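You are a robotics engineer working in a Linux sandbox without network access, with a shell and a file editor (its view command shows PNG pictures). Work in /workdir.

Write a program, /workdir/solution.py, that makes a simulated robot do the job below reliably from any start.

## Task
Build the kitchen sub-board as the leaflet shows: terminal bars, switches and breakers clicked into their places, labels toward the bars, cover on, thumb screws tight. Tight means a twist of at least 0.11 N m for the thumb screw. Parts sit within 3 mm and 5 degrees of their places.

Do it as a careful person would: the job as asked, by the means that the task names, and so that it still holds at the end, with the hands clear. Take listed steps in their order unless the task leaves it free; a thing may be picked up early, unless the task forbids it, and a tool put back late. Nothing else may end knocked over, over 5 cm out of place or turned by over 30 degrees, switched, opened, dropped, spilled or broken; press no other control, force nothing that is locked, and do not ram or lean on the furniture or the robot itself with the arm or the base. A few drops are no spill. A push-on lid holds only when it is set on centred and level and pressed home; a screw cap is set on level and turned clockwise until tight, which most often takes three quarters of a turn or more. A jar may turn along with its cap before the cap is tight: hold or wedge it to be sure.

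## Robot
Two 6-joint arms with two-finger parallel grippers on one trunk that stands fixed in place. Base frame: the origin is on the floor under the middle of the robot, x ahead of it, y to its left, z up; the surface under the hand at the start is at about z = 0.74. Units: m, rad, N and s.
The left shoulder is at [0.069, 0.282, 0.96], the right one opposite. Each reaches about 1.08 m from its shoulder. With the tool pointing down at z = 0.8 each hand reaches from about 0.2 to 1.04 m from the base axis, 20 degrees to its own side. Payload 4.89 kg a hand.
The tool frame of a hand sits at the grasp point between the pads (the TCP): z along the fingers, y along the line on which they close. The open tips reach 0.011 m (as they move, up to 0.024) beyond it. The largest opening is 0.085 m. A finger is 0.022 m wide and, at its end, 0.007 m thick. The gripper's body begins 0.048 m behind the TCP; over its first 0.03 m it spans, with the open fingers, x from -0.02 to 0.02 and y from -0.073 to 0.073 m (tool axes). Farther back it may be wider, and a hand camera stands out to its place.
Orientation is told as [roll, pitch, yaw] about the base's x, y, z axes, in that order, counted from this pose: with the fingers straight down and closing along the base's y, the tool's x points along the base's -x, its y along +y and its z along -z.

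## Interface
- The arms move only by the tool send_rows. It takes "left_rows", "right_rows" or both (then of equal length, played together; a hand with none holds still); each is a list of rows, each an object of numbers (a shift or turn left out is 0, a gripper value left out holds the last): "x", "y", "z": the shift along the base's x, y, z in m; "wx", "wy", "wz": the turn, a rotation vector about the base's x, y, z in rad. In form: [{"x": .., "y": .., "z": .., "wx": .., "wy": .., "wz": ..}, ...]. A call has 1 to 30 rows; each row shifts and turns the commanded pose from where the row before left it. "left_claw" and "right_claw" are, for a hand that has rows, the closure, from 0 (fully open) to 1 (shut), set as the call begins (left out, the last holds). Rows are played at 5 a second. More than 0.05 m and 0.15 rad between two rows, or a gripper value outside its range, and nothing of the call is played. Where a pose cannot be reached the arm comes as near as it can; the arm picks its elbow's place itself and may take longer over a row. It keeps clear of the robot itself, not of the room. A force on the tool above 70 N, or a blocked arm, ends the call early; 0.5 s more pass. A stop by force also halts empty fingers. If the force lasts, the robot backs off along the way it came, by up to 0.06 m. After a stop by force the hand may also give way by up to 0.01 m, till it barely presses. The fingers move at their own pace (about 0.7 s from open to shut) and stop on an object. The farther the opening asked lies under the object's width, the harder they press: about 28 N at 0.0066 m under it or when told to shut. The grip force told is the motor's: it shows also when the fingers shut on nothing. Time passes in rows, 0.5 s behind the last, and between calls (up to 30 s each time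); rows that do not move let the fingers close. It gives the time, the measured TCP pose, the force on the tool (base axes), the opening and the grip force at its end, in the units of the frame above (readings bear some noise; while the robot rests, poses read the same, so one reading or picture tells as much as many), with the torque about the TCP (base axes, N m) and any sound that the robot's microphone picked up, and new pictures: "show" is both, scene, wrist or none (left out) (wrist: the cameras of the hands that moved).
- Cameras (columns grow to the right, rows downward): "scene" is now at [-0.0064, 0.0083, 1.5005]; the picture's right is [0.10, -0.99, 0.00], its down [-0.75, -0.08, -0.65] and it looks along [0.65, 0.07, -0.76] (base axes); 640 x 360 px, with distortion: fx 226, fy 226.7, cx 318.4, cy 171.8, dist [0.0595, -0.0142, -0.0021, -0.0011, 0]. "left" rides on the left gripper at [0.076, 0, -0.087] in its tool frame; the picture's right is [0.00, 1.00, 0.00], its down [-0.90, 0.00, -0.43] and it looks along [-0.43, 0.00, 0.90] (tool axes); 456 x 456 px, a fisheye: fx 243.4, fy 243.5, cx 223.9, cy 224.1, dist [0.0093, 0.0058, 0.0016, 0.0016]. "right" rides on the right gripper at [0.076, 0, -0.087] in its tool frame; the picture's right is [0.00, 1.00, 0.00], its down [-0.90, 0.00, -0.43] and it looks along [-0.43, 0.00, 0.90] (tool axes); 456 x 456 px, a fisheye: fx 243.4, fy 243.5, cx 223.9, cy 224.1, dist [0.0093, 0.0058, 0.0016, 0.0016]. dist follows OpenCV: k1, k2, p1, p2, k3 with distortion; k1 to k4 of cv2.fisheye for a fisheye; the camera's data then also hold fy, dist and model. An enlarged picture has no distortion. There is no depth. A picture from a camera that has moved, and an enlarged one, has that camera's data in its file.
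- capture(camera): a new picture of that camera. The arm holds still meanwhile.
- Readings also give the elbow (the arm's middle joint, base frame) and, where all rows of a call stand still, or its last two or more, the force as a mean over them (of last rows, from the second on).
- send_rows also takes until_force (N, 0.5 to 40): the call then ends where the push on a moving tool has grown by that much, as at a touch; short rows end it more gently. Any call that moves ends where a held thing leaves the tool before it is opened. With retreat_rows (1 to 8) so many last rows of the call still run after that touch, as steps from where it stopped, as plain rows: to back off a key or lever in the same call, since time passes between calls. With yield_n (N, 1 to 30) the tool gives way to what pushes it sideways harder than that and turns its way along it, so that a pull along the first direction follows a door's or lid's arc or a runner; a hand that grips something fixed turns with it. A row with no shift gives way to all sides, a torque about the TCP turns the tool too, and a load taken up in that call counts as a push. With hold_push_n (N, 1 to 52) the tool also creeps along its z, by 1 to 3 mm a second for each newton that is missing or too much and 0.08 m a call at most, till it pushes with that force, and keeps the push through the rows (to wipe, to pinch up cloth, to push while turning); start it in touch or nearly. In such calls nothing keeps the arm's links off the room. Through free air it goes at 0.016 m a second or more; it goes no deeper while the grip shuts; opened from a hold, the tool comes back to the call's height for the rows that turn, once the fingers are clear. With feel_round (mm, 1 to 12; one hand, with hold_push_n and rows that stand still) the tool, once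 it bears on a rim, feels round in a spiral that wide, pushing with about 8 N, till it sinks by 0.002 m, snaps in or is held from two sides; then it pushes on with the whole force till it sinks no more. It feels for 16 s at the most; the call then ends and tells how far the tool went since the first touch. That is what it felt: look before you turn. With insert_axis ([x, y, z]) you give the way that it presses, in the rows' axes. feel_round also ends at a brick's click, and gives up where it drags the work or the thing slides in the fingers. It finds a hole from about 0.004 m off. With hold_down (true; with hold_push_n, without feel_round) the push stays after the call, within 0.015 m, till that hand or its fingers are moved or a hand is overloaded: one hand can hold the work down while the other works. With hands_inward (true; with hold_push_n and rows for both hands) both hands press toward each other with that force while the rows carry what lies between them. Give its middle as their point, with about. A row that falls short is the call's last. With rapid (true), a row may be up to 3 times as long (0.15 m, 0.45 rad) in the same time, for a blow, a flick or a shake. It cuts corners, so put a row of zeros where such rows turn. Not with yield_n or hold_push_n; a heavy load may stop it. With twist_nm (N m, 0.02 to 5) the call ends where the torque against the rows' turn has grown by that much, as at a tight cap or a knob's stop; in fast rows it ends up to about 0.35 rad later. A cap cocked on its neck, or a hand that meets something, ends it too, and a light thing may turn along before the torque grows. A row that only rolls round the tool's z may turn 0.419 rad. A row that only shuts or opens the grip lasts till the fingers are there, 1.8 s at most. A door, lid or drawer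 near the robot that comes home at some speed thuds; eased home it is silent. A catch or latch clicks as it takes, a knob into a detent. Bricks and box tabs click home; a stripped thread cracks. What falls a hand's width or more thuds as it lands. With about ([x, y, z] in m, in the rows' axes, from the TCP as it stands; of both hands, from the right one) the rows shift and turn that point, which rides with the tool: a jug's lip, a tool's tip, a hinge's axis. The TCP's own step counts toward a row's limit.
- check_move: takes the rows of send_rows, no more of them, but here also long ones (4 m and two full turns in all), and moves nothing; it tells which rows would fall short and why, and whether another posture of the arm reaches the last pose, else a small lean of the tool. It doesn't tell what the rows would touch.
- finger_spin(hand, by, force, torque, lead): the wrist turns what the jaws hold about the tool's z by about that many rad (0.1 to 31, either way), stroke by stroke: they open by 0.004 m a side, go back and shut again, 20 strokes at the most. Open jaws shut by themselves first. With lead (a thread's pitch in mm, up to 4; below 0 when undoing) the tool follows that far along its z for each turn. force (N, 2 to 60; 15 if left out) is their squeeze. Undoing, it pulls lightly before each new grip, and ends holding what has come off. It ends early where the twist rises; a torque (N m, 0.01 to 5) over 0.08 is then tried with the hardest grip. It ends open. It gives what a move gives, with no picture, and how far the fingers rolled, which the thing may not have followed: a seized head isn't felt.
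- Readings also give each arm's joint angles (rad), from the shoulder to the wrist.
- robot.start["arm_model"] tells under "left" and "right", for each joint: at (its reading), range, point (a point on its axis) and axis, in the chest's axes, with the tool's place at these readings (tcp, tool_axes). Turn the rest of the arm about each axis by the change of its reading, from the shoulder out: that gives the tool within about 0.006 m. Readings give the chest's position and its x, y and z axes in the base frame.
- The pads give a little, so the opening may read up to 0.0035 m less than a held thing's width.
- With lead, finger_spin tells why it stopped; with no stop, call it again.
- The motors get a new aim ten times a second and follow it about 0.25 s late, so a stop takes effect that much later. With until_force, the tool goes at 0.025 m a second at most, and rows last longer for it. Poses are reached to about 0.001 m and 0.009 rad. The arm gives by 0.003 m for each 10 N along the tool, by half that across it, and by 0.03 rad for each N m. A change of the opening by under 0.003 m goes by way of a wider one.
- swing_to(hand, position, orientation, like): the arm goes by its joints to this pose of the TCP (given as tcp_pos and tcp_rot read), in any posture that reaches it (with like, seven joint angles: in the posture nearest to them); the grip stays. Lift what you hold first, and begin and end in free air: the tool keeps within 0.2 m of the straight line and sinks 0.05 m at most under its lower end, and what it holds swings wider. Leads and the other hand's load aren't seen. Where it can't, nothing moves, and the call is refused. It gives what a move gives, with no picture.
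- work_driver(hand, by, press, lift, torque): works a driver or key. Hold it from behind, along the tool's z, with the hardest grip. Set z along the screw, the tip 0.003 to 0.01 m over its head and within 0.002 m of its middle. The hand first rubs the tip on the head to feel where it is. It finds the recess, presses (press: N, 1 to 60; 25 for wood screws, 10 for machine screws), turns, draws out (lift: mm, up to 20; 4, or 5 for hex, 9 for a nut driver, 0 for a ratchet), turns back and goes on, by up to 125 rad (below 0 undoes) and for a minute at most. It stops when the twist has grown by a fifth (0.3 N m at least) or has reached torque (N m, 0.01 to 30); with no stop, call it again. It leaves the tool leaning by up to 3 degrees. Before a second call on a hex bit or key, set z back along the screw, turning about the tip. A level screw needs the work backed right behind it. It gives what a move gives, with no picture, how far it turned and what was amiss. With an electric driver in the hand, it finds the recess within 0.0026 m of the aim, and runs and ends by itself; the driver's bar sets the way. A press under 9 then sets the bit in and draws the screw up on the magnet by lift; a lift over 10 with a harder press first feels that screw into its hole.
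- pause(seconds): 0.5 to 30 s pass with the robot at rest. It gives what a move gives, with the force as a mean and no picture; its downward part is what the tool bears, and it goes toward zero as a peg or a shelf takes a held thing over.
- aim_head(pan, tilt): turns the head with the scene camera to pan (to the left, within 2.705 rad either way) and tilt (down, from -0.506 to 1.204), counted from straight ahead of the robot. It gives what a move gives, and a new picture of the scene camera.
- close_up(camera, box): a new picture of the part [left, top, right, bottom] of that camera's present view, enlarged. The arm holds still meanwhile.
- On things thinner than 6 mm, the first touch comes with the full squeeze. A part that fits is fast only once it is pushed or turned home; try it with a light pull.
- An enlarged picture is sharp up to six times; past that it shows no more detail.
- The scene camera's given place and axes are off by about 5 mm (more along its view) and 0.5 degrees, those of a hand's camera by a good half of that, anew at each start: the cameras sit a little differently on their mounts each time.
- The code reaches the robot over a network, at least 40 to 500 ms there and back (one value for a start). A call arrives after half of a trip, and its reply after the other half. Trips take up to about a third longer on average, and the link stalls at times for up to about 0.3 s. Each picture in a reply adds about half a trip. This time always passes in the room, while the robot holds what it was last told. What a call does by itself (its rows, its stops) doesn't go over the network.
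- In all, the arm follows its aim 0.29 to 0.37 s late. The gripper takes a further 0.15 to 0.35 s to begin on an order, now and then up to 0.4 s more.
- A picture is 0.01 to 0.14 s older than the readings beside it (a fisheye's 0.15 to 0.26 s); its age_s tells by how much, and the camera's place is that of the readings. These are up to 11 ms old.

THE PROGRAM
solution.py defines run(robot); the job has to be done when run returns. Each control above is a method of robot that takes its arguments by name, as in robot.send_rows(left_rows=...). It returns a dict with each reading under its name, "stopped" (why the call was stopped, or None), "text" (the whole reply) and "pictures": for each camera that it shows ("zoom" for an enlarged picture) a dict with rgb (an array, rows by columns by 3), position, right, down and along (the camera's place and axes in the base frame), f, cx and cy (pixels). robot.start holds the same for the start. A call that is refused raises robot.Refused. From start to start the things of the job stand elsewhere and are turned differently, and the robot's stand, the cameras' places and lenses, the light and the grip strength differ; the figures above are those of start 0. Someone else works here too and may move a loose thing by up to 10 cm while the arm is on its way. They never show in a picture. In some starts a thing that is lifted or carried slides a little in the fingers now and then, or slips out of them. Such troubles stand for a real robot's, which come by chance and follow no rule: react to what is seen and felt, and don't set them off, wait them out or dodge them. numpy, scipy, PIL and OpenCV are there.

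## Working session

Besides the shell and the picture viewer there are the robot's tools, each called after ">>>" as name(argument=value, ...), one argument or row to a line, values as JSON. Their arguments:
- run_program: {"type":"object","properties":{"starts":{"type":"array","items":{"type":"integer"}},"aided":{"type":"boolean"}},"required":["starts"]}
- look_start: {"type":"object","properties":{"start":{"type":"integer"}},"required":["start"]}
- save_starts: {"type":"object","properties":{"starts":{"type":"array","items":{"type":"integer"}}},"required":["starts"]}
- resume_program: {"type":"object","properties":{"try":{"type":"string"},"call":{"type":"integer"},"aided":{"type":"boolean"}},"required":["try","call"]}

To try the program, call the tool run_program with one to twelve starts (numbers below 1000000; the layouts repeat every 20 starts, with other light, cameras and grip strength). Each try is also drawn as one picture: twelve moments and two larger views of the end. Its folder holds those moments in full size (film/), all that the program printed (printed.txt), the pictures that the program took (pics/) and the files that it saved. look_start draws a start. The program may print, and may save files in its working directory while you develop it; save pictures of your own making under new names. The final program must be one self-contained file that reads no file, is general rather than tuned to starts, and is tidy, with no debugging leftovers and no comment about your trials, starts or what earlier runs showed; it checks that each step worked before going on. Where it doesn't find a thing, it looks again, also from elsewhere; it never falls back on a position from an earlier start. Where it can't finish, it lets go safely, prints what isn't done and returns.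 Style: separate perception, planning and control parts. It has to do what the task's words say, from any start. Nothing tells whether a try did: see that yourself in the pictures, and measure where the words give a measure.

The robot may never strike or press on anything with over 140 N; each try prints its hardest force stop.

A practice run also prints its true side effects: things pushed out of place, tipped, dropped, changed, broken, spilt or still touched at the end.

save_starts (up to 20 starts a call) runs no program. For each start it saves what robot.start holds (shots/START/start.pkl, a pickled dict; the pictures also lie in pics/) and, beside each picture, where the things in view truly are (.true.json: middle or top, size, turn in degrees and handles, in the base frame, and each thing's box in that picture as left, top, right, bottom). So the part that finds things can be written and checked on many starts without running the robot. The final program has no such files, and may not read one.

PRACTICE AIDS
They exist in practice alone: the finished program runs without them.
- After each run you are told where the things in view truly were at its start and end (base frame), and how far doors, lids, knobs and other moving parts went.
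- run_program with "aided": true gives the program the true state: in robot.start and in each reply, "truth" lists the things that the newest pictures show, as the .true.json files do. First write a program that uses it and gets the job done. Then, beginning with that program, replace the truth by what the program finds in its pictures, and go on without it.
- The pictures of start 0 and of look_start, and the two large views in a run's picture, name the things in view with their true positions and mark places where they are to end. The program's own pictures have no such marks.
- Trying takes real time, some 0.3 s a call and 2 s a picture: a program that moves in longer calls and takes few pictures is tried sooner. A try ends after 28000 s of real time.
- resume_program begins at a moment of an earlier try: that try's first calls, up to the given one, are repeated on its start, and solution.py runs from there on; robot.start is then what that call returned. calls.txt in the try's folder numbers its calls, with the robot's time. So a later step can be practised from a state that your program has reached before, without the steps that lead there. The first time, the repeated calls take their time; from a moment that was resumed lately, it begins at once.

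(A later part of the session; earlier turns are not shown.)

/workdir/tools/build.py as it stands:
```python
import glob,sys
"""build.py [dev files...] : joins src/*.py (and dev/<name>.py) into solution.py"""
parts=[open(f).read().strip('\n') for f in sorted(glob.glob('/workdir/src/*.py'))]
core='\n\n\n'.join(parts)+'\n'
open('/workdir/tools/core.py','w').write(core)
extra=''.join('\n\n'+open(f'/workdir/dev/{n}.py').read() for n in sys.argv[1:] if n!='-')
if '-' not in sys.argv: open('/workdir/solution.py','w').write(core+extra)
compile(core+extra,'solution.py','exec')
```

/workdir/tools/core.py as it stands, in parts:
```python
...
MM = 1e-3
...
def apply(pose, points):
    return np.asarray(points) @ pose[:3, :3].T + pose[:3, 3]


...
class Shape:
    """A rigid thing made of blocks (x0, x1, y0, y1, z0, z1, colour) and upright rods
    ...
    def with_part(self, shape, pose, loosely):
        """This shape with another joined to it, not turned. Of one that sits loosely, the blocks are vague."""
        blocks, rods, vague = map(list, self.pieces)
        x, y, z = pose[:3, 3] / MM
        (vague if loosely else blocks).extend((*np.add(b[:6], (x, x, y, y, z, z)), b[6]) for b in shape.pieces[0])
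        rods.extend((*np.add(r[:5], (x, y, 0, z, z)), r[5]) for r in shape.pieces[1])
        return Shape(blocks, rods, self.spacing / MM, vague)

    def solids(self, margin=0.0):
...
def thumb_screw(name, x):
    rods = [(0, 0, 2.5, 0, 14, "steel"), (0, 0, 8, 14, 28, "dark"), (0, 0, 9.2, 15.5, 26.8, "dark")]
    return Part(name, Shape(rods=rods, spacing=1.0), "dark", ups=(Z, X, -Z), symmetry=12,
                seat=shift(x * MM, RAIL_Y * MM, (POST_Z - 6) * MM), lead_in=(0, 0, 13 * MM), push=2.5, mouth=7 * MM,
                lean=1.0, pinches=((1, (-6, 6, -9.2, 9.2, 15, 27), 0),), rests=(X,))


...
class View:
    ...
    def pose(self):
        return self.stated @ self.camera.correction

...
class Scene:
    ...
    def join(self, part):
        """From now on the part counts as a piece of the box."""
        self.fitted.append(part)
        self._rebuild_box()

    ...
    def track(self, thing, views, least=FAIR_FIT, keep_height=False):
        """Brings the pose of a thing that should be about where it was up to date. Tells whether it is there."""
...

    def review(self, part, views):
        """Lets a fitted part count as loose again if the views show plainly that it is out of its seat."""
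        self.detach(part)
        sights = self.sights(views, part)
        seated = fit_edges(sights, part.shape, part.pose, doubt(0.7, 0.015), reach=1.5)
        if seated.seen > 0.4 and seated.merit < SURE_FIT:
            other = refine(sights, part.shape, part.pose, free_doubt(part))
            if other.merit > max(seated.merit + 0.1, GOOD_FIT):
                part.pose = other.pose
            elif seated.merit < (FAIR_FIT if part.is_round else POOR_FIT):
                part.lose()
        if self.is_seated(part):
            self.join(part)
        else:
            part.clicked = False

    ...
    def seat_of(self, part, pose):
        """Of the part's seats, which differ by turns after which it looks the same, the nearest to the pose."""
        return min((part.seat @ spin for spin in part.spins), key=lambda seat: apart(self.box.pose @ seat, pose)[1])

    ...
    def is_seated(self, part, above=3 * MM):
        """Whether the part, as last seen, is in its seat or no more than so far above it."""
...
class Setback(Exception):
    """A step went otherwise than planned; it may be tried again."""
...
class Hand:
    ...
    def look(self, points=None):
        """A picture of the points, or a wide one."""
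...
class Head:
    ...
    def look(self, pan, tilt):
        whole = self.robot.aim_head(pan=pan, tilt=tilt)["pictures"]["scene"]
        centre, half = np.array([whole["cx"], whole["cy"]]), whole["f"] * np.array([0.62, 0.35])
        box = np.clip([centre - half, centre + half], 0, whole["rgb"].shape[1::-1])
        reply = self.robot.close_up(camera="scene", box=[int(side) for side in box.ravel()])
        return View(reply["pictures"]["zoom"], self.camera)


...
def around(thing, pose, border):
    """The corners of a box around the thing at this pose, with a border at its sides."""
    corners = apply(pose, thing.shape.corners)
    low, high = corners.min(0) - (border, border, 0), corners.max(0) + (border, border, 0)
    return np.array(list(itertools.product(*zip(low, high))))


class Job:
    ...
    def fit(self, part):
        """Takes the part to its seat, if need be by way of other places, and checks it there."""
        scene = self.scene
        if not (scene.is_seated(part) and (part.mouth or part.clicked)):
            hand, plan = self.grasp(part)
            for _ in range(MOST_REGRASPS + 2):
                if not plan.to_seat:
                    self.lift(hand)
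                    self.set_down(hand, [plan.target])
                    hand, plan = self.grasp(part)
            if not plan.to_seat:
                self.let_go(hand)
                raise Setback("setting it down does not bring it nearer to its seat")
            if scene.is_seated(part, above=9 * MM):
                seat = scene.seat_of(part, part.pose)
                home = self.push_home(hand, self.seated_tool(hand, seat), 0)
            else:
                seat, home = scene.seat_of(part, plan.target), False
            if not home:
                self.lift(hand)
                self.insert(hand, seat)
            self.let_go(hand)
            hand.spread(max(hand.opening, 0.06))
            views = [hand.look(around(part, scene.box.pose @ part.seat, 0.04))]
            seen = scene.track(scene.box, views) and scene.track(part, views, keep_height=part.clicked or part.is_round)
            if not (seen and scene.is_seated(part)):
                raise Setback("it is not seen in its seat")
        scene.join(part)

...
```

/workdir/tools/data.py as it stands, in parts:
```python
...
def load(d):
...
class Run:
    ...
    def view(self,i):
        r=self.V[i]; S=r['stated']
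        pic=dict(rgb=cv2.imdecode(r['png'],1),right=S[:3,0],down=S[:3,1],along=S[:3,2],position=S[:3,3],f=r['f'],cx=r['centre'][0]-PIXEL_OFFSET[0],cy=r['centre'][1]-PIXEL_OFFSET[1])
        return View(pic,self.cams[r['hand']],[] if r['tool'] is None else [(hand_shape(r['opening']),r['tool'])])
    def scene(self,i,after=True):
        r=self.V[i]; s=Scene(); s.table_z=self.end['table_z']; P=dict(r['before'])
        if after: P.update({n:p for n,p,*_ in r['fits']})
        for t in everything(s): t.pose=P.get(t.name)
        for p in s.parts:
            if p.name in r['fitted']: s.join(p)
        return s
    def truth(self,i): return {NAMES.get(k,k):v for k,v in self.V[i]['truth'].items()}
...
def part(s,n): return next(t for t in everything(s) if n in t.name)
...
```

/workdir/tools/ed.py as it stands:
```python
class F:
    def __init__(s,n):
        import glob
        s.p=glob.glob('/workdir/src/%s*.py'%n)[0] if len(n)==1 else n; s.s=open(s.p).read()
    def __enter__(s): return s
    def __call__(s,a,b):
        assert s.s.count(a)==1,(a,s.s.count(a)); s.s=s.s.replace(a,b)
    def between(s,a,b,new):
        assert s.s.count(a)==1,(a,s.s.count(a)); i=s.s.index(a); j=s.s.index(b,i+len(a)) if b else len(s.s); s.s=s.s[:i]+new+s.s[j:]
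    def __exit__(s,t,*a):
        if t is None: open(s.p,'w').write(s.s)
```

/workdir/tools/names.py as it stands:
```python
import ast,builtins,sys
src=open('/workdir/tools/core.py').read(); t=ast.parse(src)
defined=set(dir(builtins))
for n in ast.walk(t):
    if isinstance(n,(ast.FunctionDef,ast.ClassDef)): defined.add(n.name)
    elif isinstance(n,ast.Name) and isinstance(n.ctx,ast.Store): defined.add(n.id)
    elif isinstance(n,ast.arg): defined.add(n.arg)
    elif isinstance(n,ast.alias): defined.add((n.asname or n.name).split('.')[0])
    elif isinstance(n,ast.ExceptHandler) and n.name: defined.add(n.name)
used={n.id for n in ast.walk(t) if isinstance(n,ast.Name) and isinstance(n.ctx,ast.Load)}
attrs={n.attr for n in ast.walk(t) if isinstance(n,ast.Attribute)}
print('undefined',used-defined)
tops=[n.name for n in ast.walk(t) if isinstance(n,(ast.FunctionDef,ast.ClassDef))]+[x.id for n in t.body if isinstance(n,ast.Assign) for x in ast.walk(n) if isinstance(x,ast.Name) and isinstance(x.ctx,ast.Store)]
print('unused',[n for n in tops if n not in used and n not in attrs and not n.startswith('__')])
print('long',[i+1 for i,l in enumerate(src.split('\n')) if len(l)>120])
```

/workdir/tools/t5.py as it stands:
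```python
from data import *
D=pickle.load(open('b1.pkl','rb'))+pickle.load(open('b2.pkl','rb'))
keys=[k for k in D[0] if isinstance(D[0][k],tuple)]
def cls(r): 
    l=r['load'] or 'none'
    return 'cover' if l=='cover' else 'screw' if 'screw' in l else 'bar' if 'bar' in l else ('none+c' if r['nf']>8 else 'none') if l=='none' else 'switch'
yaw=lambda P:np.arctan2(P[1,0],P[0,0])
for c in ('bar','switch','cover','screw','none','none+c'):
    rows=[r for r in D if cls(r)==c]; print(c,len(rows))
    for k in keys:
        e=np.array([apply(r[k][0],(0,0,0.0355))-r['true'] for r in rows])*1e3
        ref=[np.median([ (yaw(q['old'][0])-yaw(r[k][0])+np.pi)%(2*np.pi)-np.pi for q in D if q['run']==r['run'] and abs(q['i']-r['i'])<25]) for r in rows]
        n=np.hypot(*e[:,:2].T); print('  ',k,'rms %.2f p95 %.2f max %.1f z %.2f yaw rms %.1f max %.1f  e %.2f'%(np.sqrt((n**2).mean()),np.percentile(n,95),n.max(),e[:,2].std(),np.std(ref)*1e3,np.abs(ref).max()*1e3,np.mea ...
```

View /workdir/view/a.png

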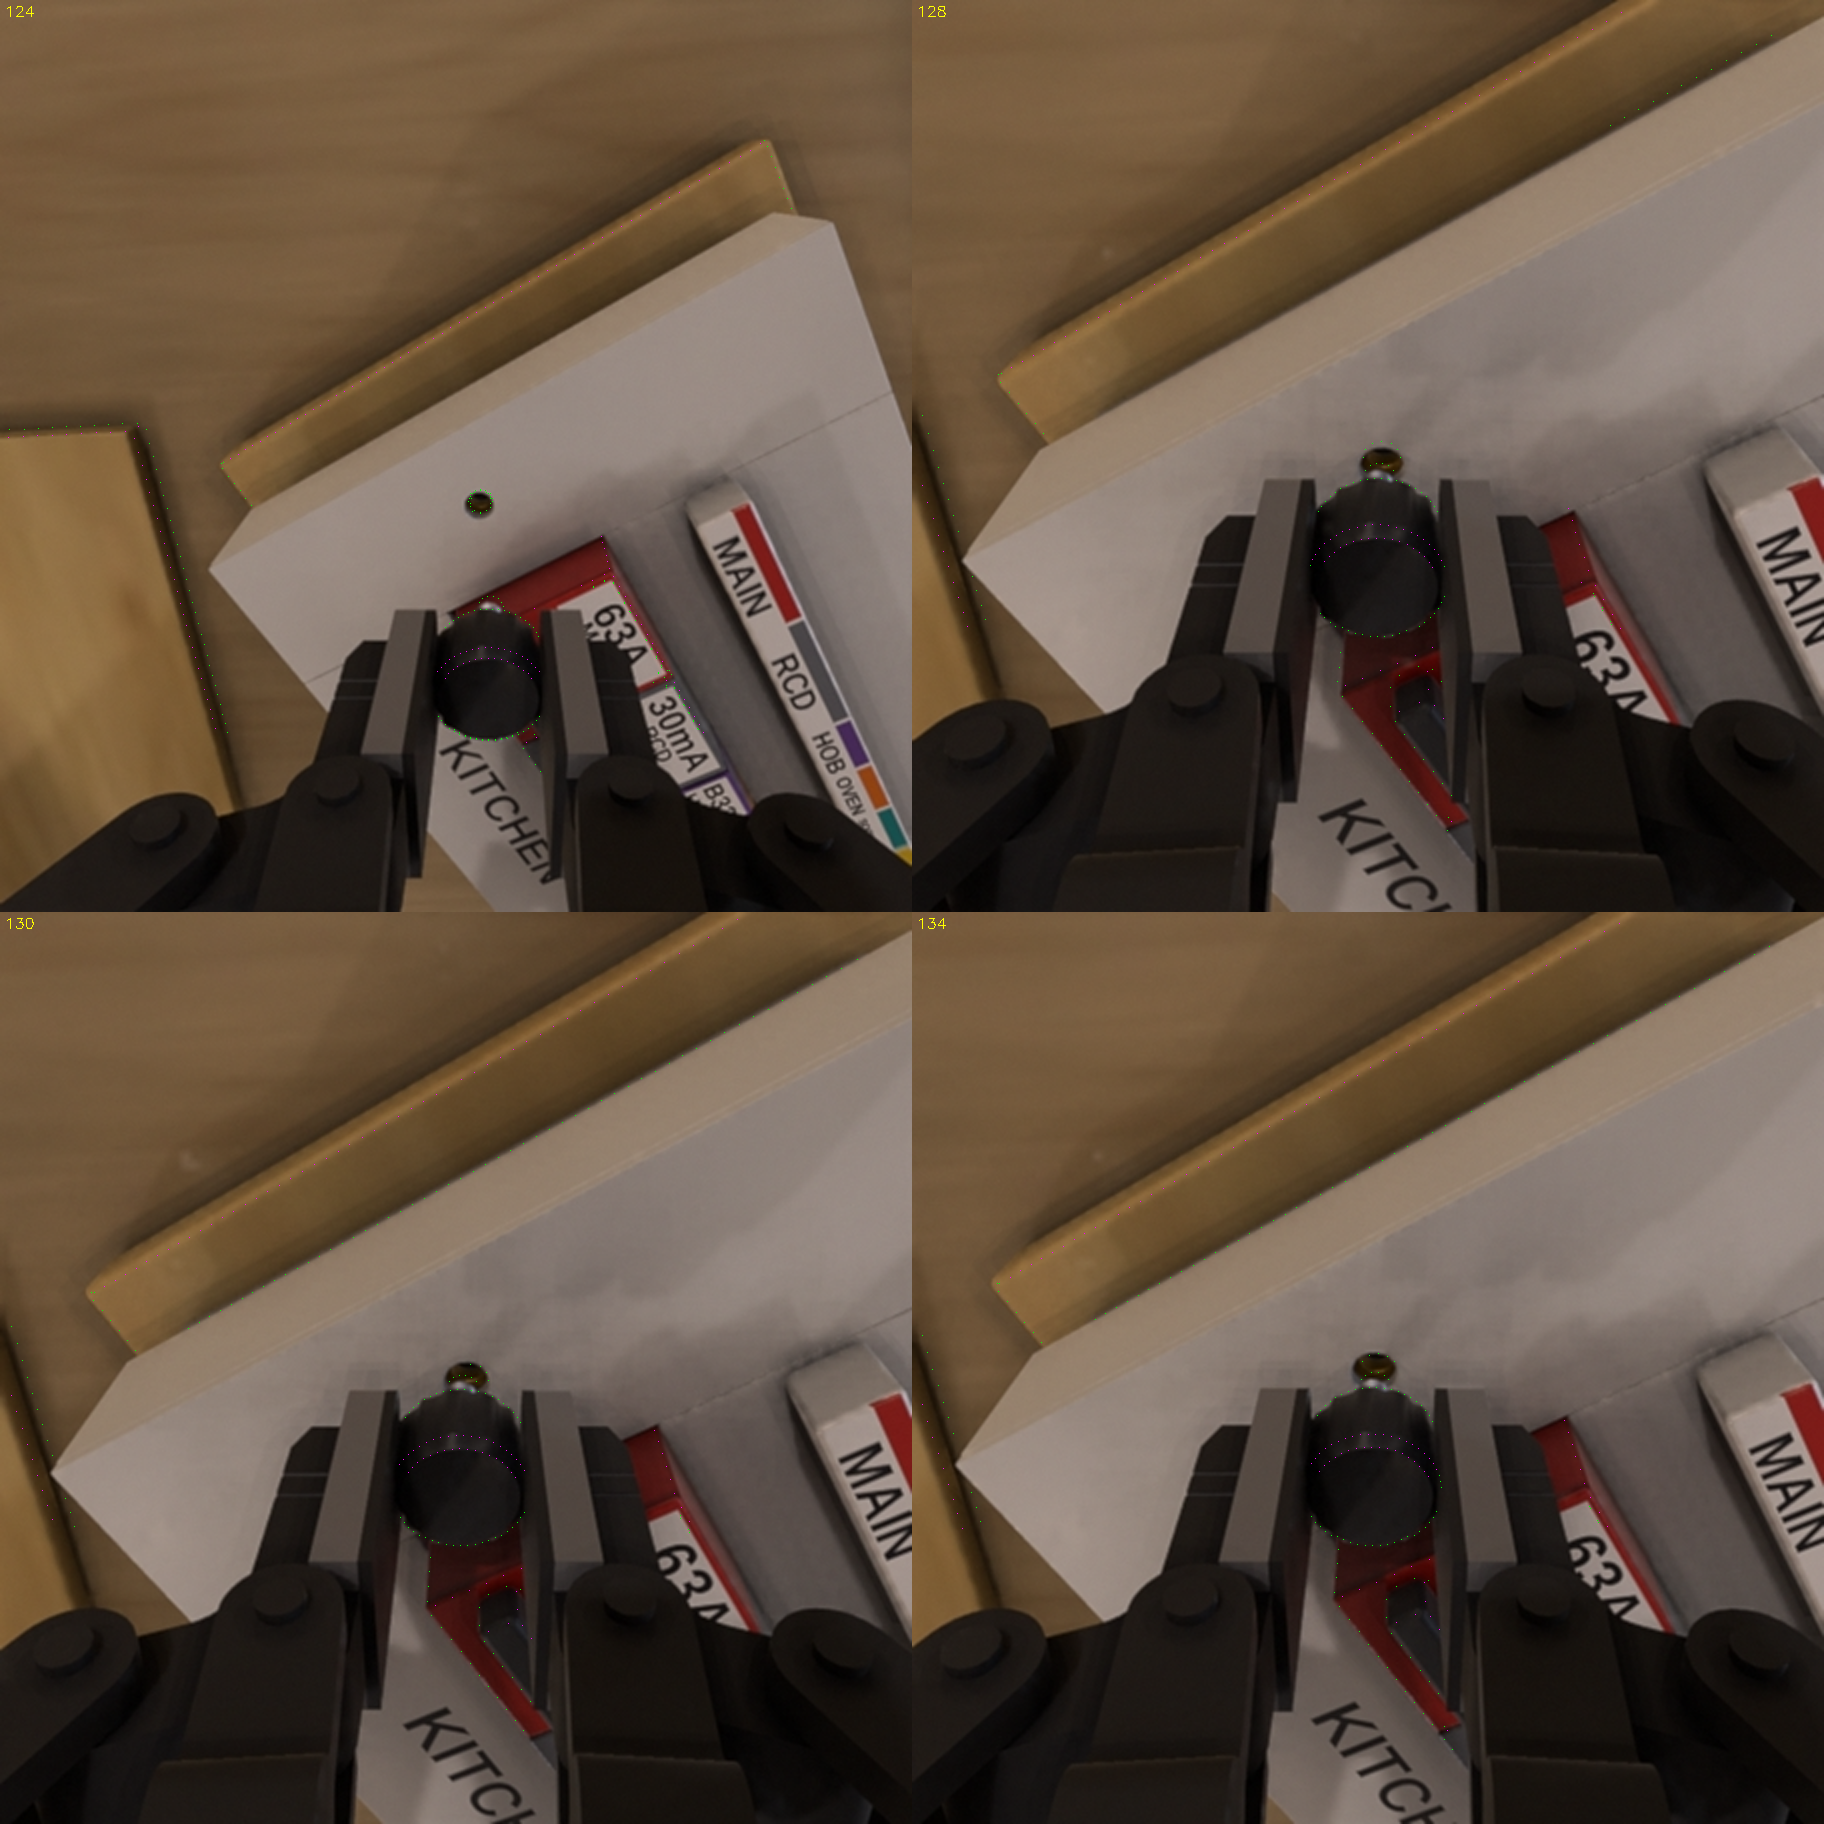

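```bash
cd /workdir && cat > tools/e1.py <<'EOF'
from ed import F
with F('a') as r:
    r('''        """This shape with another joined to it, not turned. Of one that sits loosely, the blocks are vague."""
        blocks, rods, vague = map(list, self.pieces)
        x, y, z = pose[:3, 3] / MM
        (vague if loosely else blocks).extend((*np.add(b[:6], (x, x, y, y, z, z)), b[6]) for b in shape.pieces[0])
        rods.extend((*np.add(r[:5], (x, y, 0, z, z)), r[5]) for r in shape.pieces[1])
        return Shape(blocks, rods, self.spacing / MM, vague)
''','''        """This shape with another joined to it, not turned. If that sits loosely, its blocks are vague,
        and so are those under it, whose edges would be mistaken for its own."""
        blocks, rods, vague = map(list, self.pieces)
        x, y, z = pose[:3, 3] / MM
        blocks += [(*np.add(b[:6], (x, x, y, y, z, z)), b[6]) for b in shape.pieces[0]]
        rods += [(*np.add(r[:5], (x, y, 0, z, z)), r[5]) for r in shape.pieces[1]]
        if loosely:
            corners = apply(pose, shape.corners) / MM
            low, high = np.repeat([corners.min(0) * (1, 1, 0), corners.max(0)], 2, axis=1)
            vague += [b for b in blocks if np.allclose(np.clip(b[:6], low, high), b[:6])]
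        return Shape([b for b in blocks if b not in vague], rods, self.spacing / MM, vague)
''')
with F('b') as r:
    r('''lead_in=(0, 0, 13 * MM), push=2.5, mouth=7 * MM,
                lean=1.0,''','''lead_in=(0, 0, 13 * MM), push=2.5,
                mouth=8.3 * MM, lean=1.0,''')
with F('g') as r:
    r('''            views = [hand.look(around(part, scene.box.pose @ part.seat, 0.04))]
            seen = scene.track(scene.box, views) and scene.track(part, views, keep_height=part.clicked or part.is_round)
            if not (seen and scene.is_seated(part)):
                raise Setback("it is not seen in its seat")
''','''            if not scene.shows_seated(part, hand.look(around(part, scene.box.pose @ seat, 0.04))):
                raise Setback("it is not seen in its seat")
''')
with F('d') as r:
    r('''    def review(self''','''    def shows_seated(self, part, view):
        """Whether the view shows a part that has just been let go in its seat. One picture tells little of
        a small part's height, so the click or the hand's last height vouches for that."""
        if not self.track(self.box, [view]):
            return False
        if part.clicked:
            part.pose = self.box.pose @ self.seat_of(part, part.pose)
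        return self.track(part, [view], keep_height=part.clicked or part.is_round) and self.is_seated(part)

    def review(self''')
EOF
PYTHONPATH=tools python tools/e1.py && python tools/build.py - && python tools/names.py; cd tools; cat > t4.py <<'EOF'
from data import *
import core
last={}
_f=core.follow_up
def fu(*a,**k):
    last['f']=f=_f(*a,**k); return f
core.follow_up=fu
runs=sys.argv[2:]; out=[]
for d in runs:
    R=Run('../runs/'+d); cur=None; n=0
    for i,r in enumerate(R.V):
        if i<22 or not any(f[0]=='back box' for f in r['fits']) or len(r['fitted'])<9: continue
        T=R.truth(i).get('back box')
        if not T: continue
        if r['load'] is None and abs(r['opening']-0.085)<0.002: continue
        n=n+1 if r['load'] else 0
        if n>8: continue
        s=R.scene(i,False); v=R.view(i)
        row=dict(run=d,i=i,load=r['load'],nf=len(r['fitted']),true=T[0]['centre'],yaw=T[0]['yaw'],lean=lean(r['tool']))
        if cur is not None: s.box.pose=cur
        ok=s.track(s.box,[v]); cur=s.box.pose; f=last['f']
        row['new']=(f.pose,f.edges,f.colours); row['old']=tuple([f for f in r['fits'] if f[0]=='back box'][0][1:])
        if not ok: print('lost',d,i,f.edges,f.colours)
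        out.append(row)
pickle.dump(out,open(sys.argv[1],'wb'))
EOF
export OMP_NUM_THREADS=1 OPENBLAS_NUM_THREADS=1; time (python t4.py b1.pkl 032_start821 032_start824 031_start803 031_start813 031_start816 028_start708 028_start710 028_start711 028_start714 & python t4.py b2.pkl 032_start832 032_start837 028_start718 028_start719 026_start606 026_start618 022_start520 022_start532 022_start535; wait); sed -i "s/for c in ('bar','switch','cover','screw','none','none+c')/for c in sorted(set(map(cls,D)))/" t5.py; python t5.py; python - <<'EOF'
from data import *
D=pickle.load(open('b1.pkl','rb'))+pickle.load(open('b2.pkl','rb'))
for run in dict.fromkeys(r['run'] for r in D):
    print(run[-3:],' '.join('%s%.1f/%d'%('s' if r['load'] else '',np.hypot(*(apply(r['new'][0],(0,0,0.0355))-r['true'])[:2])*1e3,(r['new'][1]+r['new'][2])*50) for r in D if r['run']==run))
EOF
```

```text
undefined set()
unused []
long []
lost 032_start837 133 0.3108108108108108 0.5591766197170165
lost 032_start837 134 0.33437793968744106 0.5146834196900305
lost 031_start803 97 0.2982456140350877 0.5703509903950666
lost 028_start711 111 0.2833573781793706 0.5810020691452348
none+c 108
   new rms 1.13 p95 1.82 max 2.2 z 0.49 yaw rms 2.0 max 8.3  e 0.73
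   old rms 1.32 p95 2.26 max 3.2 z 0.61 yaw rms 3.0 max 11.8  e 0.75
screw 94
   new rms 1.30 p95 1.87 max 2.5 z 0.42 yaw rms 3.0 max 8.4  e 0.67
   old rms 1.56 p95 2.73 max 2.9 z 0.59 yaw rms 3.2 max 13.5  e 0.69
821 s1.6/67 s1.5/61 s1.2/61 s1.2/61 s1.3/62 s1.3/63 s1.3/58 s1.4/64 1.5/67 s1.4/73 s1.6/72 s1.8/77 1.1/80 0.5/69 0.4/68 0.4/72 0.4/66
824 s1.8/68 s1.5/69 1.3/67 s1.6/60 s1.7/65 1.8/64 0.9/68 1.4/70 2.2/71 2.2/68
803 s1.2/43 s1.6/57 1.4/62 s0.9/67 s1.2/70 s1.4/72 s1.0/68 1.1/74 0.9/58 1.3/54 0.1/61 0.0/54
813 s1.2/72 s1.5/70 1.6/75 s1.6/59 s1.7/66 s1.7/63 s1.5/67 1.5/65 1.5/76 1.7/73 1.5/77 1.6/75
816 s1.1/58 s1.0/64 s1.0/70 s1.1/67 0.5/70 s0.6/69 s0.7/77 0.6/81 0.8/71 1.2/77 0.9/79 1.0/68
708 s0.6/54 s2.1/66 2.1/69 s1.7/68 s1.6/75 1.6/78 0.8/68 1.3/71 0.2/70 0.1/69
710 s1.4/58 s1.2/59 1.3/65 s1.4/74 s1.4/78 1.5/81 1.3/76 1.5/73 1.0/76 0.7/69
711 s2.5/43 s0.6/68 0.6/72 s1.3/69 s1.2/74 1.3/76 1.0/73 0.4/73 0.9/71 1.0/60
714 s1.1/56 s1.0/46 1.1/66 s1.1/69 s1.1/72 0.9/74 1.2/71 1.5/70 0.7/69 0.5/67
832 s0.7/76 s0.6/72 1.0/75 s0.7/73 s0.8/79 0.9/86 0.9/71 0.8/70 0.9/73 1.1/72
837 s0.9/54 s1.8/61 1.9/58 s1.9/43 s1.8/42 s1.9/47 1.8/66 1.2/68 1.2/69 1.1/77 1.4/79
718 s0.9/51 s0.6/62 s0.5/59 0.9/70 s1.2/59 s1.3/73 1.4/74 0.8/70 2.1/81 0.9/71 1.1/70
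719 s1.5/73 s1.5/76 s0.8/76 s0.9/71 0.8/75 s0.4/69 s0.6/78 0.8/79 0.7/70 0.8/67 0.3/78 0.3/77
606 s0.6/50 s0.7/53 0.8/66 s1.0/63 s1.0/76 1.0/80 1.0/64 0.9/58 0.5/67 0.3/55
618 s0.8/53 s0.6/61 0.0/67 s0.3/63 s0.3/74 0.4/71 0.4/70 0.5/69 1.1/74 1.4/76
520 s0.9/74 s0.8/81 0.5/79 s0.7/64 s0.9/57 0.9/70 0.9/74 1.1/59 1.0/77 1.3/72
532 s1.8/69 s1.8/71 1.2/71 s1.5/68 s1.7/76 s1.8/76 s1.9/74 s1.9/77 1.8/74 1.4/68 1.5/56 0.7/66 0.7/71
535 s0.4/47 s1.7/67 s1.6/63 s1.6/68 1.0/67 s0.8/69 s0.8/70 0.8/74 1.0/71 1.6/73 0.4/78 0.6/61
real	0m34.532s
user	1m5.084s
sys	0m0.712s
```

```bash
cd /workdir; ls; wc -l src/*.py; cat src/d_scene.py
```

```text
M5.pkl
dev
pics
runs
shots
solution.py
src
src_019
src_022
src_026
src_028
src_031
src_032
start0
tab.txt
tools
view
   238 src/a_geometry.py
   200 src/b_models.py
   381 src/c_perception.py
   354 src/d_scene.py
   405 src/e_planning.py
   184 src/f_control.py
   473 src/g_job.py
  2235 total
SURE_FIT, GOOD_FIT, FAIR_FIT, POOR_FIT = 0.68, 0.56, 0.45, 0.3
WORK_AREA, CELL = np.array([(0.26, -0.72), (1.2, 0.85)]), 5 * MM
STANDS_BEYOND = 0.7


def table_grid(area):
    return np.dstack(np.meshgrid(*(np.arange(*span, CELL) for span in area.T), indexing="ij"))


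def top_view(sights, colour, grid, z, clearance=0.0):
    """How much of the colour shows unexpectedly over each point of the grid, where the sight is clear beyond it."""
    like, seen = np.zeros((2, *grid.shape[:2]))
    for sight in sights:
        pixels, clear = sight.clear_beyond(np.dstack([grid, np.full(grid.shape[:2], z)]))
        telling = (clear > clearance) & ~sight.expects(colour, pixels)
        like += telling * sight.view.like(COLOURS.index(colour), pixels) ** 2
        seen += telling
    return like / (seen + 0.5)


def colour_spots(sights, thing, grid, table_z, anywhere=False):
    """The few places where a patch of the thing's colour and size shows, best first: in the open or else
    anywhere, also in front of other things and on top of them."""
    size, evidence = thing.shape.radius / CELL, 0
    heights = np.array([0.2, 0.5, 0.9]) * thing.shape.corners[:, 2].max() + 5 * MM
    for height in np.arange(heights[0], heights[-1] + 0.1, 0.015) if anywhere else heights:
        like = top_view(sights, thing.colour, grid, table_z + height, 0 if anywhere else 0.09)
        here, about = (ndimage.gaussian_filter(like, width * size, mode="constant") for width in (0.45, 1.4))
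        evidence = np.maximum(evidence, here ** 2 / (here + 4 * about + 1e-6))
    peaks = (evidence == ndimage.maximum_filter(evidence, int(size) + 3)) & (evidence > 0.08 * evidence.max())
    return grid[peaks][np.argsort(-evidence[peaks])][:5]


def rough_poses(sights, thing, places, ups, coarse=False):
    """The resting poses around the places whose colours agree best, best first."""
    shape = thing.shape
    span = np.linspace(-0.45, 0.45, 7 if coarse else 11) * shape.radius
    steps = np.array([(x, y, 0, 0, 0, 0) for x in span for y in span])
    guesses = []
    for place, up in itertools.product(places, ups):
        turns = np.pi * 2 / (thing.symmetry if abs(up[2]) > 0.99 else 1)
        for yaw in np.arange(0, turns, np.pi / (9 if coarse else 15)):
            pose = resting(shape, up, yaw, place)
            poses = moved(shape, pose, steps)
            scores = colour_scorer(sights, shape, pose, 200)(poses)
            guesses.append((scores.max(), poses[scores.argmax()]))
    chosen = []
    for _, pose in sorted(guesses, key=lambda guess: -guess[0]):
        if len(chosen) < 4 + 3 * coarse and all(apart(pose, other)[1] > 0.5 for other in chosen):
            chosen.append(pose)
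    return chosen


def refine(sights, shape, pose, spread, rough=False):
    """Fits colours and then edges, from a pose that may be some way off. A rough fit is one for cameras
    that are not calibrated: its edges are judged in each sight by itself."""
    pose, reach = fit_colours(sights, shape, pose, spread), max(2.5, 0.06 * shape.radius / MM)
    fit = fit_edges(sights, shape, pose, spread, reach)
    if rough:
        singles = [fit_edges([sight], shape, fit.pose, doubt(5, 0.008), reach / 2) for sight in sights]
        fit.edges = np.average([one.edges for one in singles], weights=[one.seen + 0.001 for one in singles])
    return fit


def free_doubt(thing, odd=False):
    """How far a thing may lie from the nearest of the poses that a search tries: usual or odd ones."""
    size = thing.shape.radius / MM
    if not isinstance(thing, Part):
        return doubt((0.08 * size, 0.08 * size, 2), (0.004, 0.004, 0.08))
    tilt = 0.003 if thing.is_round and not odd else min(0.15, 7 / size)
    return doubt((0.08 * size + 1, 0.08 * size + 1, 4), (tilt, tilt, 0.1)) * (2 if odd else 1)


def follow_up(sights, shape, pose, small, large, lead=0.03):
    """Fits a pose that is most likely right to within small, but may be off by large.
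    A fit that is farther off has to be better by the lead."""
    fit = fit_edges(sights, shape, pose, small, reach=1.5)
    for factor in (0.5, 1.5):
        if fit.merit < SURE_FIT:
            other = refine(sights, shape, pose, factor * large)
            fit = other if other.merit > fit.merit + lead else fit
    return fit


def levelled(pose, table_z):
    """The pose set flat on the table."""
    return shift(*pose[:2, 3], table_z) @ turn(Z * np.arctan2(pose[1, 0], pose[0, 0]))


def squared(hold, planned):
    """A part's pose in the tool once the pads have centred it and turned its faces parallel to them."""
    middle = apply(inv(planned), 0.015 * Z)
    pose = swing(hold[:3, :3] @ planned[1, :3], Y) @ frame(hold[:3, :3])
    return shift(*(apply(hold, middle) * (1, 0, 1) - apply(pose, middle))) @ pose


class Scene:
    """What is known of the table top."""

    def __init__(self):
        self.table_z, self.area = 0.74, WORK_AREA.copy()
        self.box = back_box()
        self.parts = leaflet_parts()
        self.stands = [leaflet_stand("leaflet stand", "paper"), leaflet_stand("other stand", "card")]
        self.boards = [parts_board("first board"), parts_board("second board")]
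        self.block = screw_block()
        self.fitted = []

    @property
    def loose(self):
        return [part for part in self.parts if part not in self.fitted]

    def known(self, *but):
        things = [self.box, *self.stands, *self.boards, self.block, *self.loose]
        return [thing for thing in things if thing.pose is not None and thing not in but]

    def _rebuild_box(self):
        bare = back_box()
        self.box.shape, self.box.colour = bare.shape, bare.colour
        for part in self.fitted:
            self.box.shape = self.box.shape.with_part(part.shape, part.seat, loosely=part.mouth > 0)
            if part.shape.radius > 0.8 * bare.shape.radius:
                self.box.colour = part.colour

    def join(self, part):
        """From now on the part counts as a piece of the box."""
        self.fitted.append(part)
        self._rebuild_box()

    def detach(self, part):
        """The part counts as loose again, and as lying in its seat."""
        self.fitted.remove(part)
        part.pose = self.box.pose @ part.seat
        self._rebuild_box()

    def sights(self, views, thing):
        return [Sight(view, self.known(thing, *self.boards, self.block)) for view in views]

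    def obstacles(self, *but):
        table = Solids(shift(0.8, 0, self.table_z - 0.05)[None], np.array([[0.6, 1.5, 0.05]]), np.zeros(1))
        return Solids.joined([table] + [t.shape.solids(t.margin).at(t.pose) for t in self.known(*but)])

    def has_room(self, thing, pose):
        """Whether the thing can be there: on the table, and not inside anything that is known."""
        middle = apply(pose, thing.shape.middle)
        sunk = self.table_z - apply(pose, thing.shape.corners)[:, 2].min() if isinstance(thing, Part) else 0
        if (middle[:2] != np.clip(middle[:2], *self.area)).any() or middle[2] < self.table_z or sunk > 7 * MM:
            return False
        twins = [other for other in self.known(thing) if other.colour == thing.colour]
        if any(np.linalg.norm(twin.middle - middle) < 0.7 * thing.shape.radius for twin in twins):
            return False
        others = [t.shape.solids().at(t.pose) for t in self.known(thing, *self.boards)]
        at_post = thing.is_round and self.box.pose is not None and np.hypot(
            *np.abs(apply(inv(self.box.pose), middle)[:2] / MM - (0, RAIL_Y)) - (POST_X, 0)) < 4
        overlap = (9.5 if at_post else 5) * MM
        return not others or thing.shape.solids().at(pose).slack(Solids.joined(others)) > -overlap

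    def measure_table(self, views):
        """Narrows the work area sideways to where the wooden table is. Its middle may be hidden altogether."""
        grid, sights = table_grid(WORK_AREA), [Sight(view, []) for view in views]
        wood = np.maximum(*(top_view(sights, colour, grid, self.table_z) for colour in ("table", "board")))
        strips = ndimage.label((wood[grid[:, 0, 0] > 0.45].mean(0) > 0.06) | (np.abs(grid[0, :, 1]) < 0.35))[0]
        widest = np.bincount(strips, strips > 0).argmax()
        self.area[:, 1] = grid[0, strips == widest, 1][[0, -1]]

    def floors(self, part, spot):
        """The heights over the table at which a part's lowest point may be around a spot."""
        column = Solids(shift(*spot, 0.5)[None], np.array([[*[0.6 * part.shape.radius] * 2, 0.5]]), np.zeros(1))
        others = Solids.joined([thing.shape.solids().at(thing.pose) for thing in self.known(part)])
        heights = np.arange(0.005, 0.1, 0.022)
        return [heights[0], *(height for height in heights[1:]
                              if column.at(shift(z=self.table_z + height - 0.012)).slack(others) < 0)]

    def fit_in_post(self, thing, sights, spot):
        """For a screw at a spot over its post: its best fit with the tip in the hole, upright or leaning."""
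        if not thing.is_round or self.box.pose is None:
            return Fit()
        seat, tilts = self.box.pose @ thing.seat, np.linspace(-0.42, 0.42, 13)
        if np.hypot(*(spot - seat[:2, 3])) > 0.015:
            return Fit()
        poses = np.array([seat @ turn(x * X + y * Y) for x in tilts for y in tilts])
        pose = poses[colour_scorer(sights, thing.shape, seat, 600)(poses).argmax()]
        return fit_edges(sights, thing.shape, pose, doubt(0.8, 0.02), reach=1.5)

    def best_fit_at(self, thing, sights, spot, thorough=False, rough=False):
        """The best fit of the thing around a spot on the table. A thorough one also tries odd attitudes
        and places on top of other things."""
        above = np.r_[spot, self.table_z + thing.shape.middle[2]]
        near = [sight for sight in sights if sight.view.holds(above, -0.5 * thing.shape.radius / MM)]
        near.sort(key=lambda sight: sight.view.distance(above) / sight.view.f)
        if not near:
            return Fit()
        odd, best = thorough and isinstance(thing, Part), self.fit_in_post(thing, near, spot)
        if best.merit > GOOD_FIT:
            return best
        heights = self.floors(thing, spot) if odd else (0.005 * isinstance(thing, Part),)
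        places = [np.r_[spot, self.table_z + height] for height in heights]
        for pose in rough_poses(near if rough else near[:4], thing, places, thing.odd_ups if odd else thing.ups, odd):
            fit = refine(near, thing.shape, pose, free_doubt(thing, odd), rough)
            if fit.weight > best.weight and self.has_room(thing, fit.pose):
                best = fit
        return best

    def candidates(self, thing, views, thorough=False, rough=False):
        """Fits of the thing at the places where its colour shows, best first."""
        sights, fits = self.sights(views, thing), []
        for spot in colour_spots(sights, thing, table_grid(self.area), self.table_z, thorough):
            fits.append(self.best_fit_at(thing, sights, spot, thorough, rough))
            if fits[-1].weight > SURE_FIT:
                break
        return sorted((fit for fit in fits if fit.weight > POOR_FIT), key=lambda fit: -fit.weight)

    def search(self, thing, views, rough=False):
        """Notes the pose of the best candidate, or None."""
        best = (self.candidates(thing, views, rough=rough) or [Fit()])[0]
        thing.pose = best.pose
        return best

    def search_stand(self, stand, views):
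        """Notes roughly where a stand is. Its colour shows far from its middle, so the search moves on from a find."""
        sights, grid = self.sights(views, stand), table_grid(self.area)
        best = Fit()
        for spot in colour_spots(sights, stand, grid[grid[:, 0, 0] > STANDS_BEYOND], self.table_z):
            for _ in range(2):
                if best.weight < GOOD_FIT:
                    fit = self.best_fit_at(stand, sights, spot, rough=True)
                    best = max(best, fit, key=lambda fit: fit.weight)
                    spot = spot if fit.pose is None else fit.pose[:2, 3]
        stand.pose = best.pose if best.weight > FAIR_FIT else None

    def sharpen_stands(self, views):
        """Fits the stands' edges to views of calibrated cameras."""
        for stand in (stand for stand in self.stands if stand.pose is not None):
            fit = refine(self.sights(views, stand), stand.shape, levelled(stand.pose, self.table_z),
                         doubt((8, 8, 0.3), (0.001, 0.001, 0.03)))
            if fit.merit > GOOD_FIT:
                stand.pose = fit.pose

    def search_block(self, views):
        """Notes on which corner of which board the block sits, if that shows."""
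        sights = self.sights(views, self.block)
        fits = [fit_edges(sights, self.block.shape, board.pose @ spin, doubt(1, 0.005))
                for board in self.boards if board.pose is not None for spin in board.spins]
        best = max(fits, key=lambda fit: fit.edges, default=Fit())
        self.block.pose = best.pose if best.edges > POOR_FIT else None
        return best

    def track(self, thing, views, least=FAIR_FIT, keep_height=False):
        """Brings the pose of a thing that should be about where it was up to date. Tells whether it is there."""
        sights = self.sights([view for view in views if view.holds(thing.middle, -100)], thing)
        if not sights:
            return False
        if thing is self.box:
            small, large = doubt(0.4, (0.001, 0.001, 0.002)), doubt((6, 6, 0.8), (0.002, 0.002, 0.05))
            fit = follow_up(sights, thing.shape, levelled(thing.pose, self.table_z), small, large, lead=0.08)
        else:
            large = free_doubt(thing)
            large[2, 2] *= 0.03 if keep_height else 1
            fit = follow_up(sights, thing.shape, thing.pose, np.minimum(doubt(1, 0.02), large), large)
        if fit.merit > least:
            thing.pose = fit.pose
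        return fit.merit > least

    def track_screw(self, screw, views):
        """The same for a thumb screw, whose head looks much the same when it leans in its post."""
        fit = self.fit_in_post(screw, self.sights(views, screw), screw.middle[:2])
        if fit.merit > GOOD_FIT:
            screw.pose = fit.pose
        return fit.merit > GOOD_FIT or self.track(screw, views, SURE_FIT)

    def track_held(self, part, view, tool):
        """The same for a part between the pads, where it can only slide and turn in their plane.
        A picture of a round one tells too little for that, so it is taken to slide downward."""
        closing, sideways = tool[:3, 1], 0.15 if part.is_round else 1
        level = unit(np.cross(closing, Z))
        axes = np.column_stack([level, closing, np.cross(level, closing)])
        small = doubt((sideways, 0.5, 1), (0.008, 0.02 * sideways, 0.008), axes)
        large = doubt((5 * sideways ** 2, 0.5, 5), (0.02, 0.12 * sideways, 0.01), axes)
        sight = Sight(view, self.known(*self.parts, *self.boards, self.block))
        fit = follow_up([sight], part.shape, part.pose, small, large)
        if fit.merit > FAIR_FIT:
            part.pose = fit.pose
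        return fit.merit > FAIR_FIT

    def shows_seated(self, part, view):
        """Whether the view shows a part that has just been let go in its seat. One picture tells little of
        a small part's height, so the click or the hand's last height vouches for that."""
        if not self.track(self.box, [view]):
            return False
        if part.clicked:
            part.pose = self.box.pose @ self.seat_of(part, part.pose)
        return self.track(part, [view], keep_height=part.clicked or part.is_round) and self.is_seated(part)

    def review(self, part, views):
        """Lets a fitted part count as loose again if the views show plainly that it is out of its seat."""
        self.detach(part)
        sights = self.sights(views, part)
        seated = fit_edges(sights, part.shape, part.pose, doubt(0.7, 0.015), reach=1.5)
        if seated.seen > 0.4 and seated.merit < SURE_FIT:
            other = refine(sights, part.shape, part.pose, free_doubt(part))
            if other.merit > max(seated.merit + 0.1, GOOD_FIT):
                part.pose = other.pose
            elif seated.merit < (FAIR_FIT if part.is_round else POOR_FIT):
                part.lose()
        if self.is_seated(part):
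            self.join(part)
        else:
            part.clicked = False

    def depth_of(self, screw, views):
        """How far a fitted screw has gone down its thread."""
        self.detach(screw)
        sights, seat = self.sights(views, screw), levelled(self.box.pose, self.table_z) @ screw.seat
        fits = [refine(sights, screw.shape, shift(z=-share * SCREW_TRAVEL) @ seat, doubt(2, 0.003))
                for share in (0, 0.5, 1)]
        self.join(screw)
        return seat[2, 3] - max(fits, key=lambda fit: fit.merit).pose[2, 3]

    def calibrate(self, camera, views):
        """Fits the camera's correction, the box's pose and the table's height to views of the box."""
        box, before = self.box, camera.correction
        sights = self.sights(views, box)
        fits = [follow_up([sight], box.shape, box.pose, doubt(4, 0.01), doubt((9, 9, 5), (0.01, 0.01, 0.03)))
                for sight in sights]
        sightings = [(view, fit.pose) for view, fit in zip(views, fits) if fit.merit > GOOD_FIT]
        if len(sightings) < 4:
            return False
        fit = Fit(fit_mount(camera, box.shape, box.pose, sightings))
        for reach in (2.5, 1.5):
            fit = fit_edges(sights, box.shape, levelled(fit.pose, fit.pose[2, 3]),
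                            doubt(3, (0.0003, 0.0003, 0.02)), reach, camera)
        if fit.merit < GOOD_FIT:
            camera.correction = before
            return False
        box.pose, self.table_z = fit.pose, fit.pose[2, 3]
        return True

    def seat_of(self, part, pose):
        """Of the part's seats, which differ by turns after which it looks the same, the nearest to the pose."""
        return min((part.seat @ spin for spin in part.spins), key=lambda seat: apart(self.box.pose @ seat, pose)[1])

    def is_near_seat(self, part):
        seated = apply(self.box.pose @ part.seat, part.shape.middle)
        return part.pose is not None and np.linalg.norm(part.middle - seated) < 0.012

    def is_seated(self, part, above=3 * MM):
        """Whether the part, as last seen, is in its seat or no more than so far above it."""
        if part.pose is None:
            return False
        seat = self.box.pose @ self.seat_of(part, part.pose)
        x, y, z = part.middle - apply(seat, part.shape.middle)
        angle = angle_between(seat[:3, 2], part.pose[:3, 2]) if part.is_round else apart(seat, part.pose)[1]
        lowest, highest = -4 * MM - SCREW_TRAVEL * part.is_round, above + 0.02 * part.shape.radius * (part.mouth > 0)
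        return np.hypot(x, y) < 3 * MM and lowest < z < highest and angle < (0.15 if part.is_round else 0.08)
```

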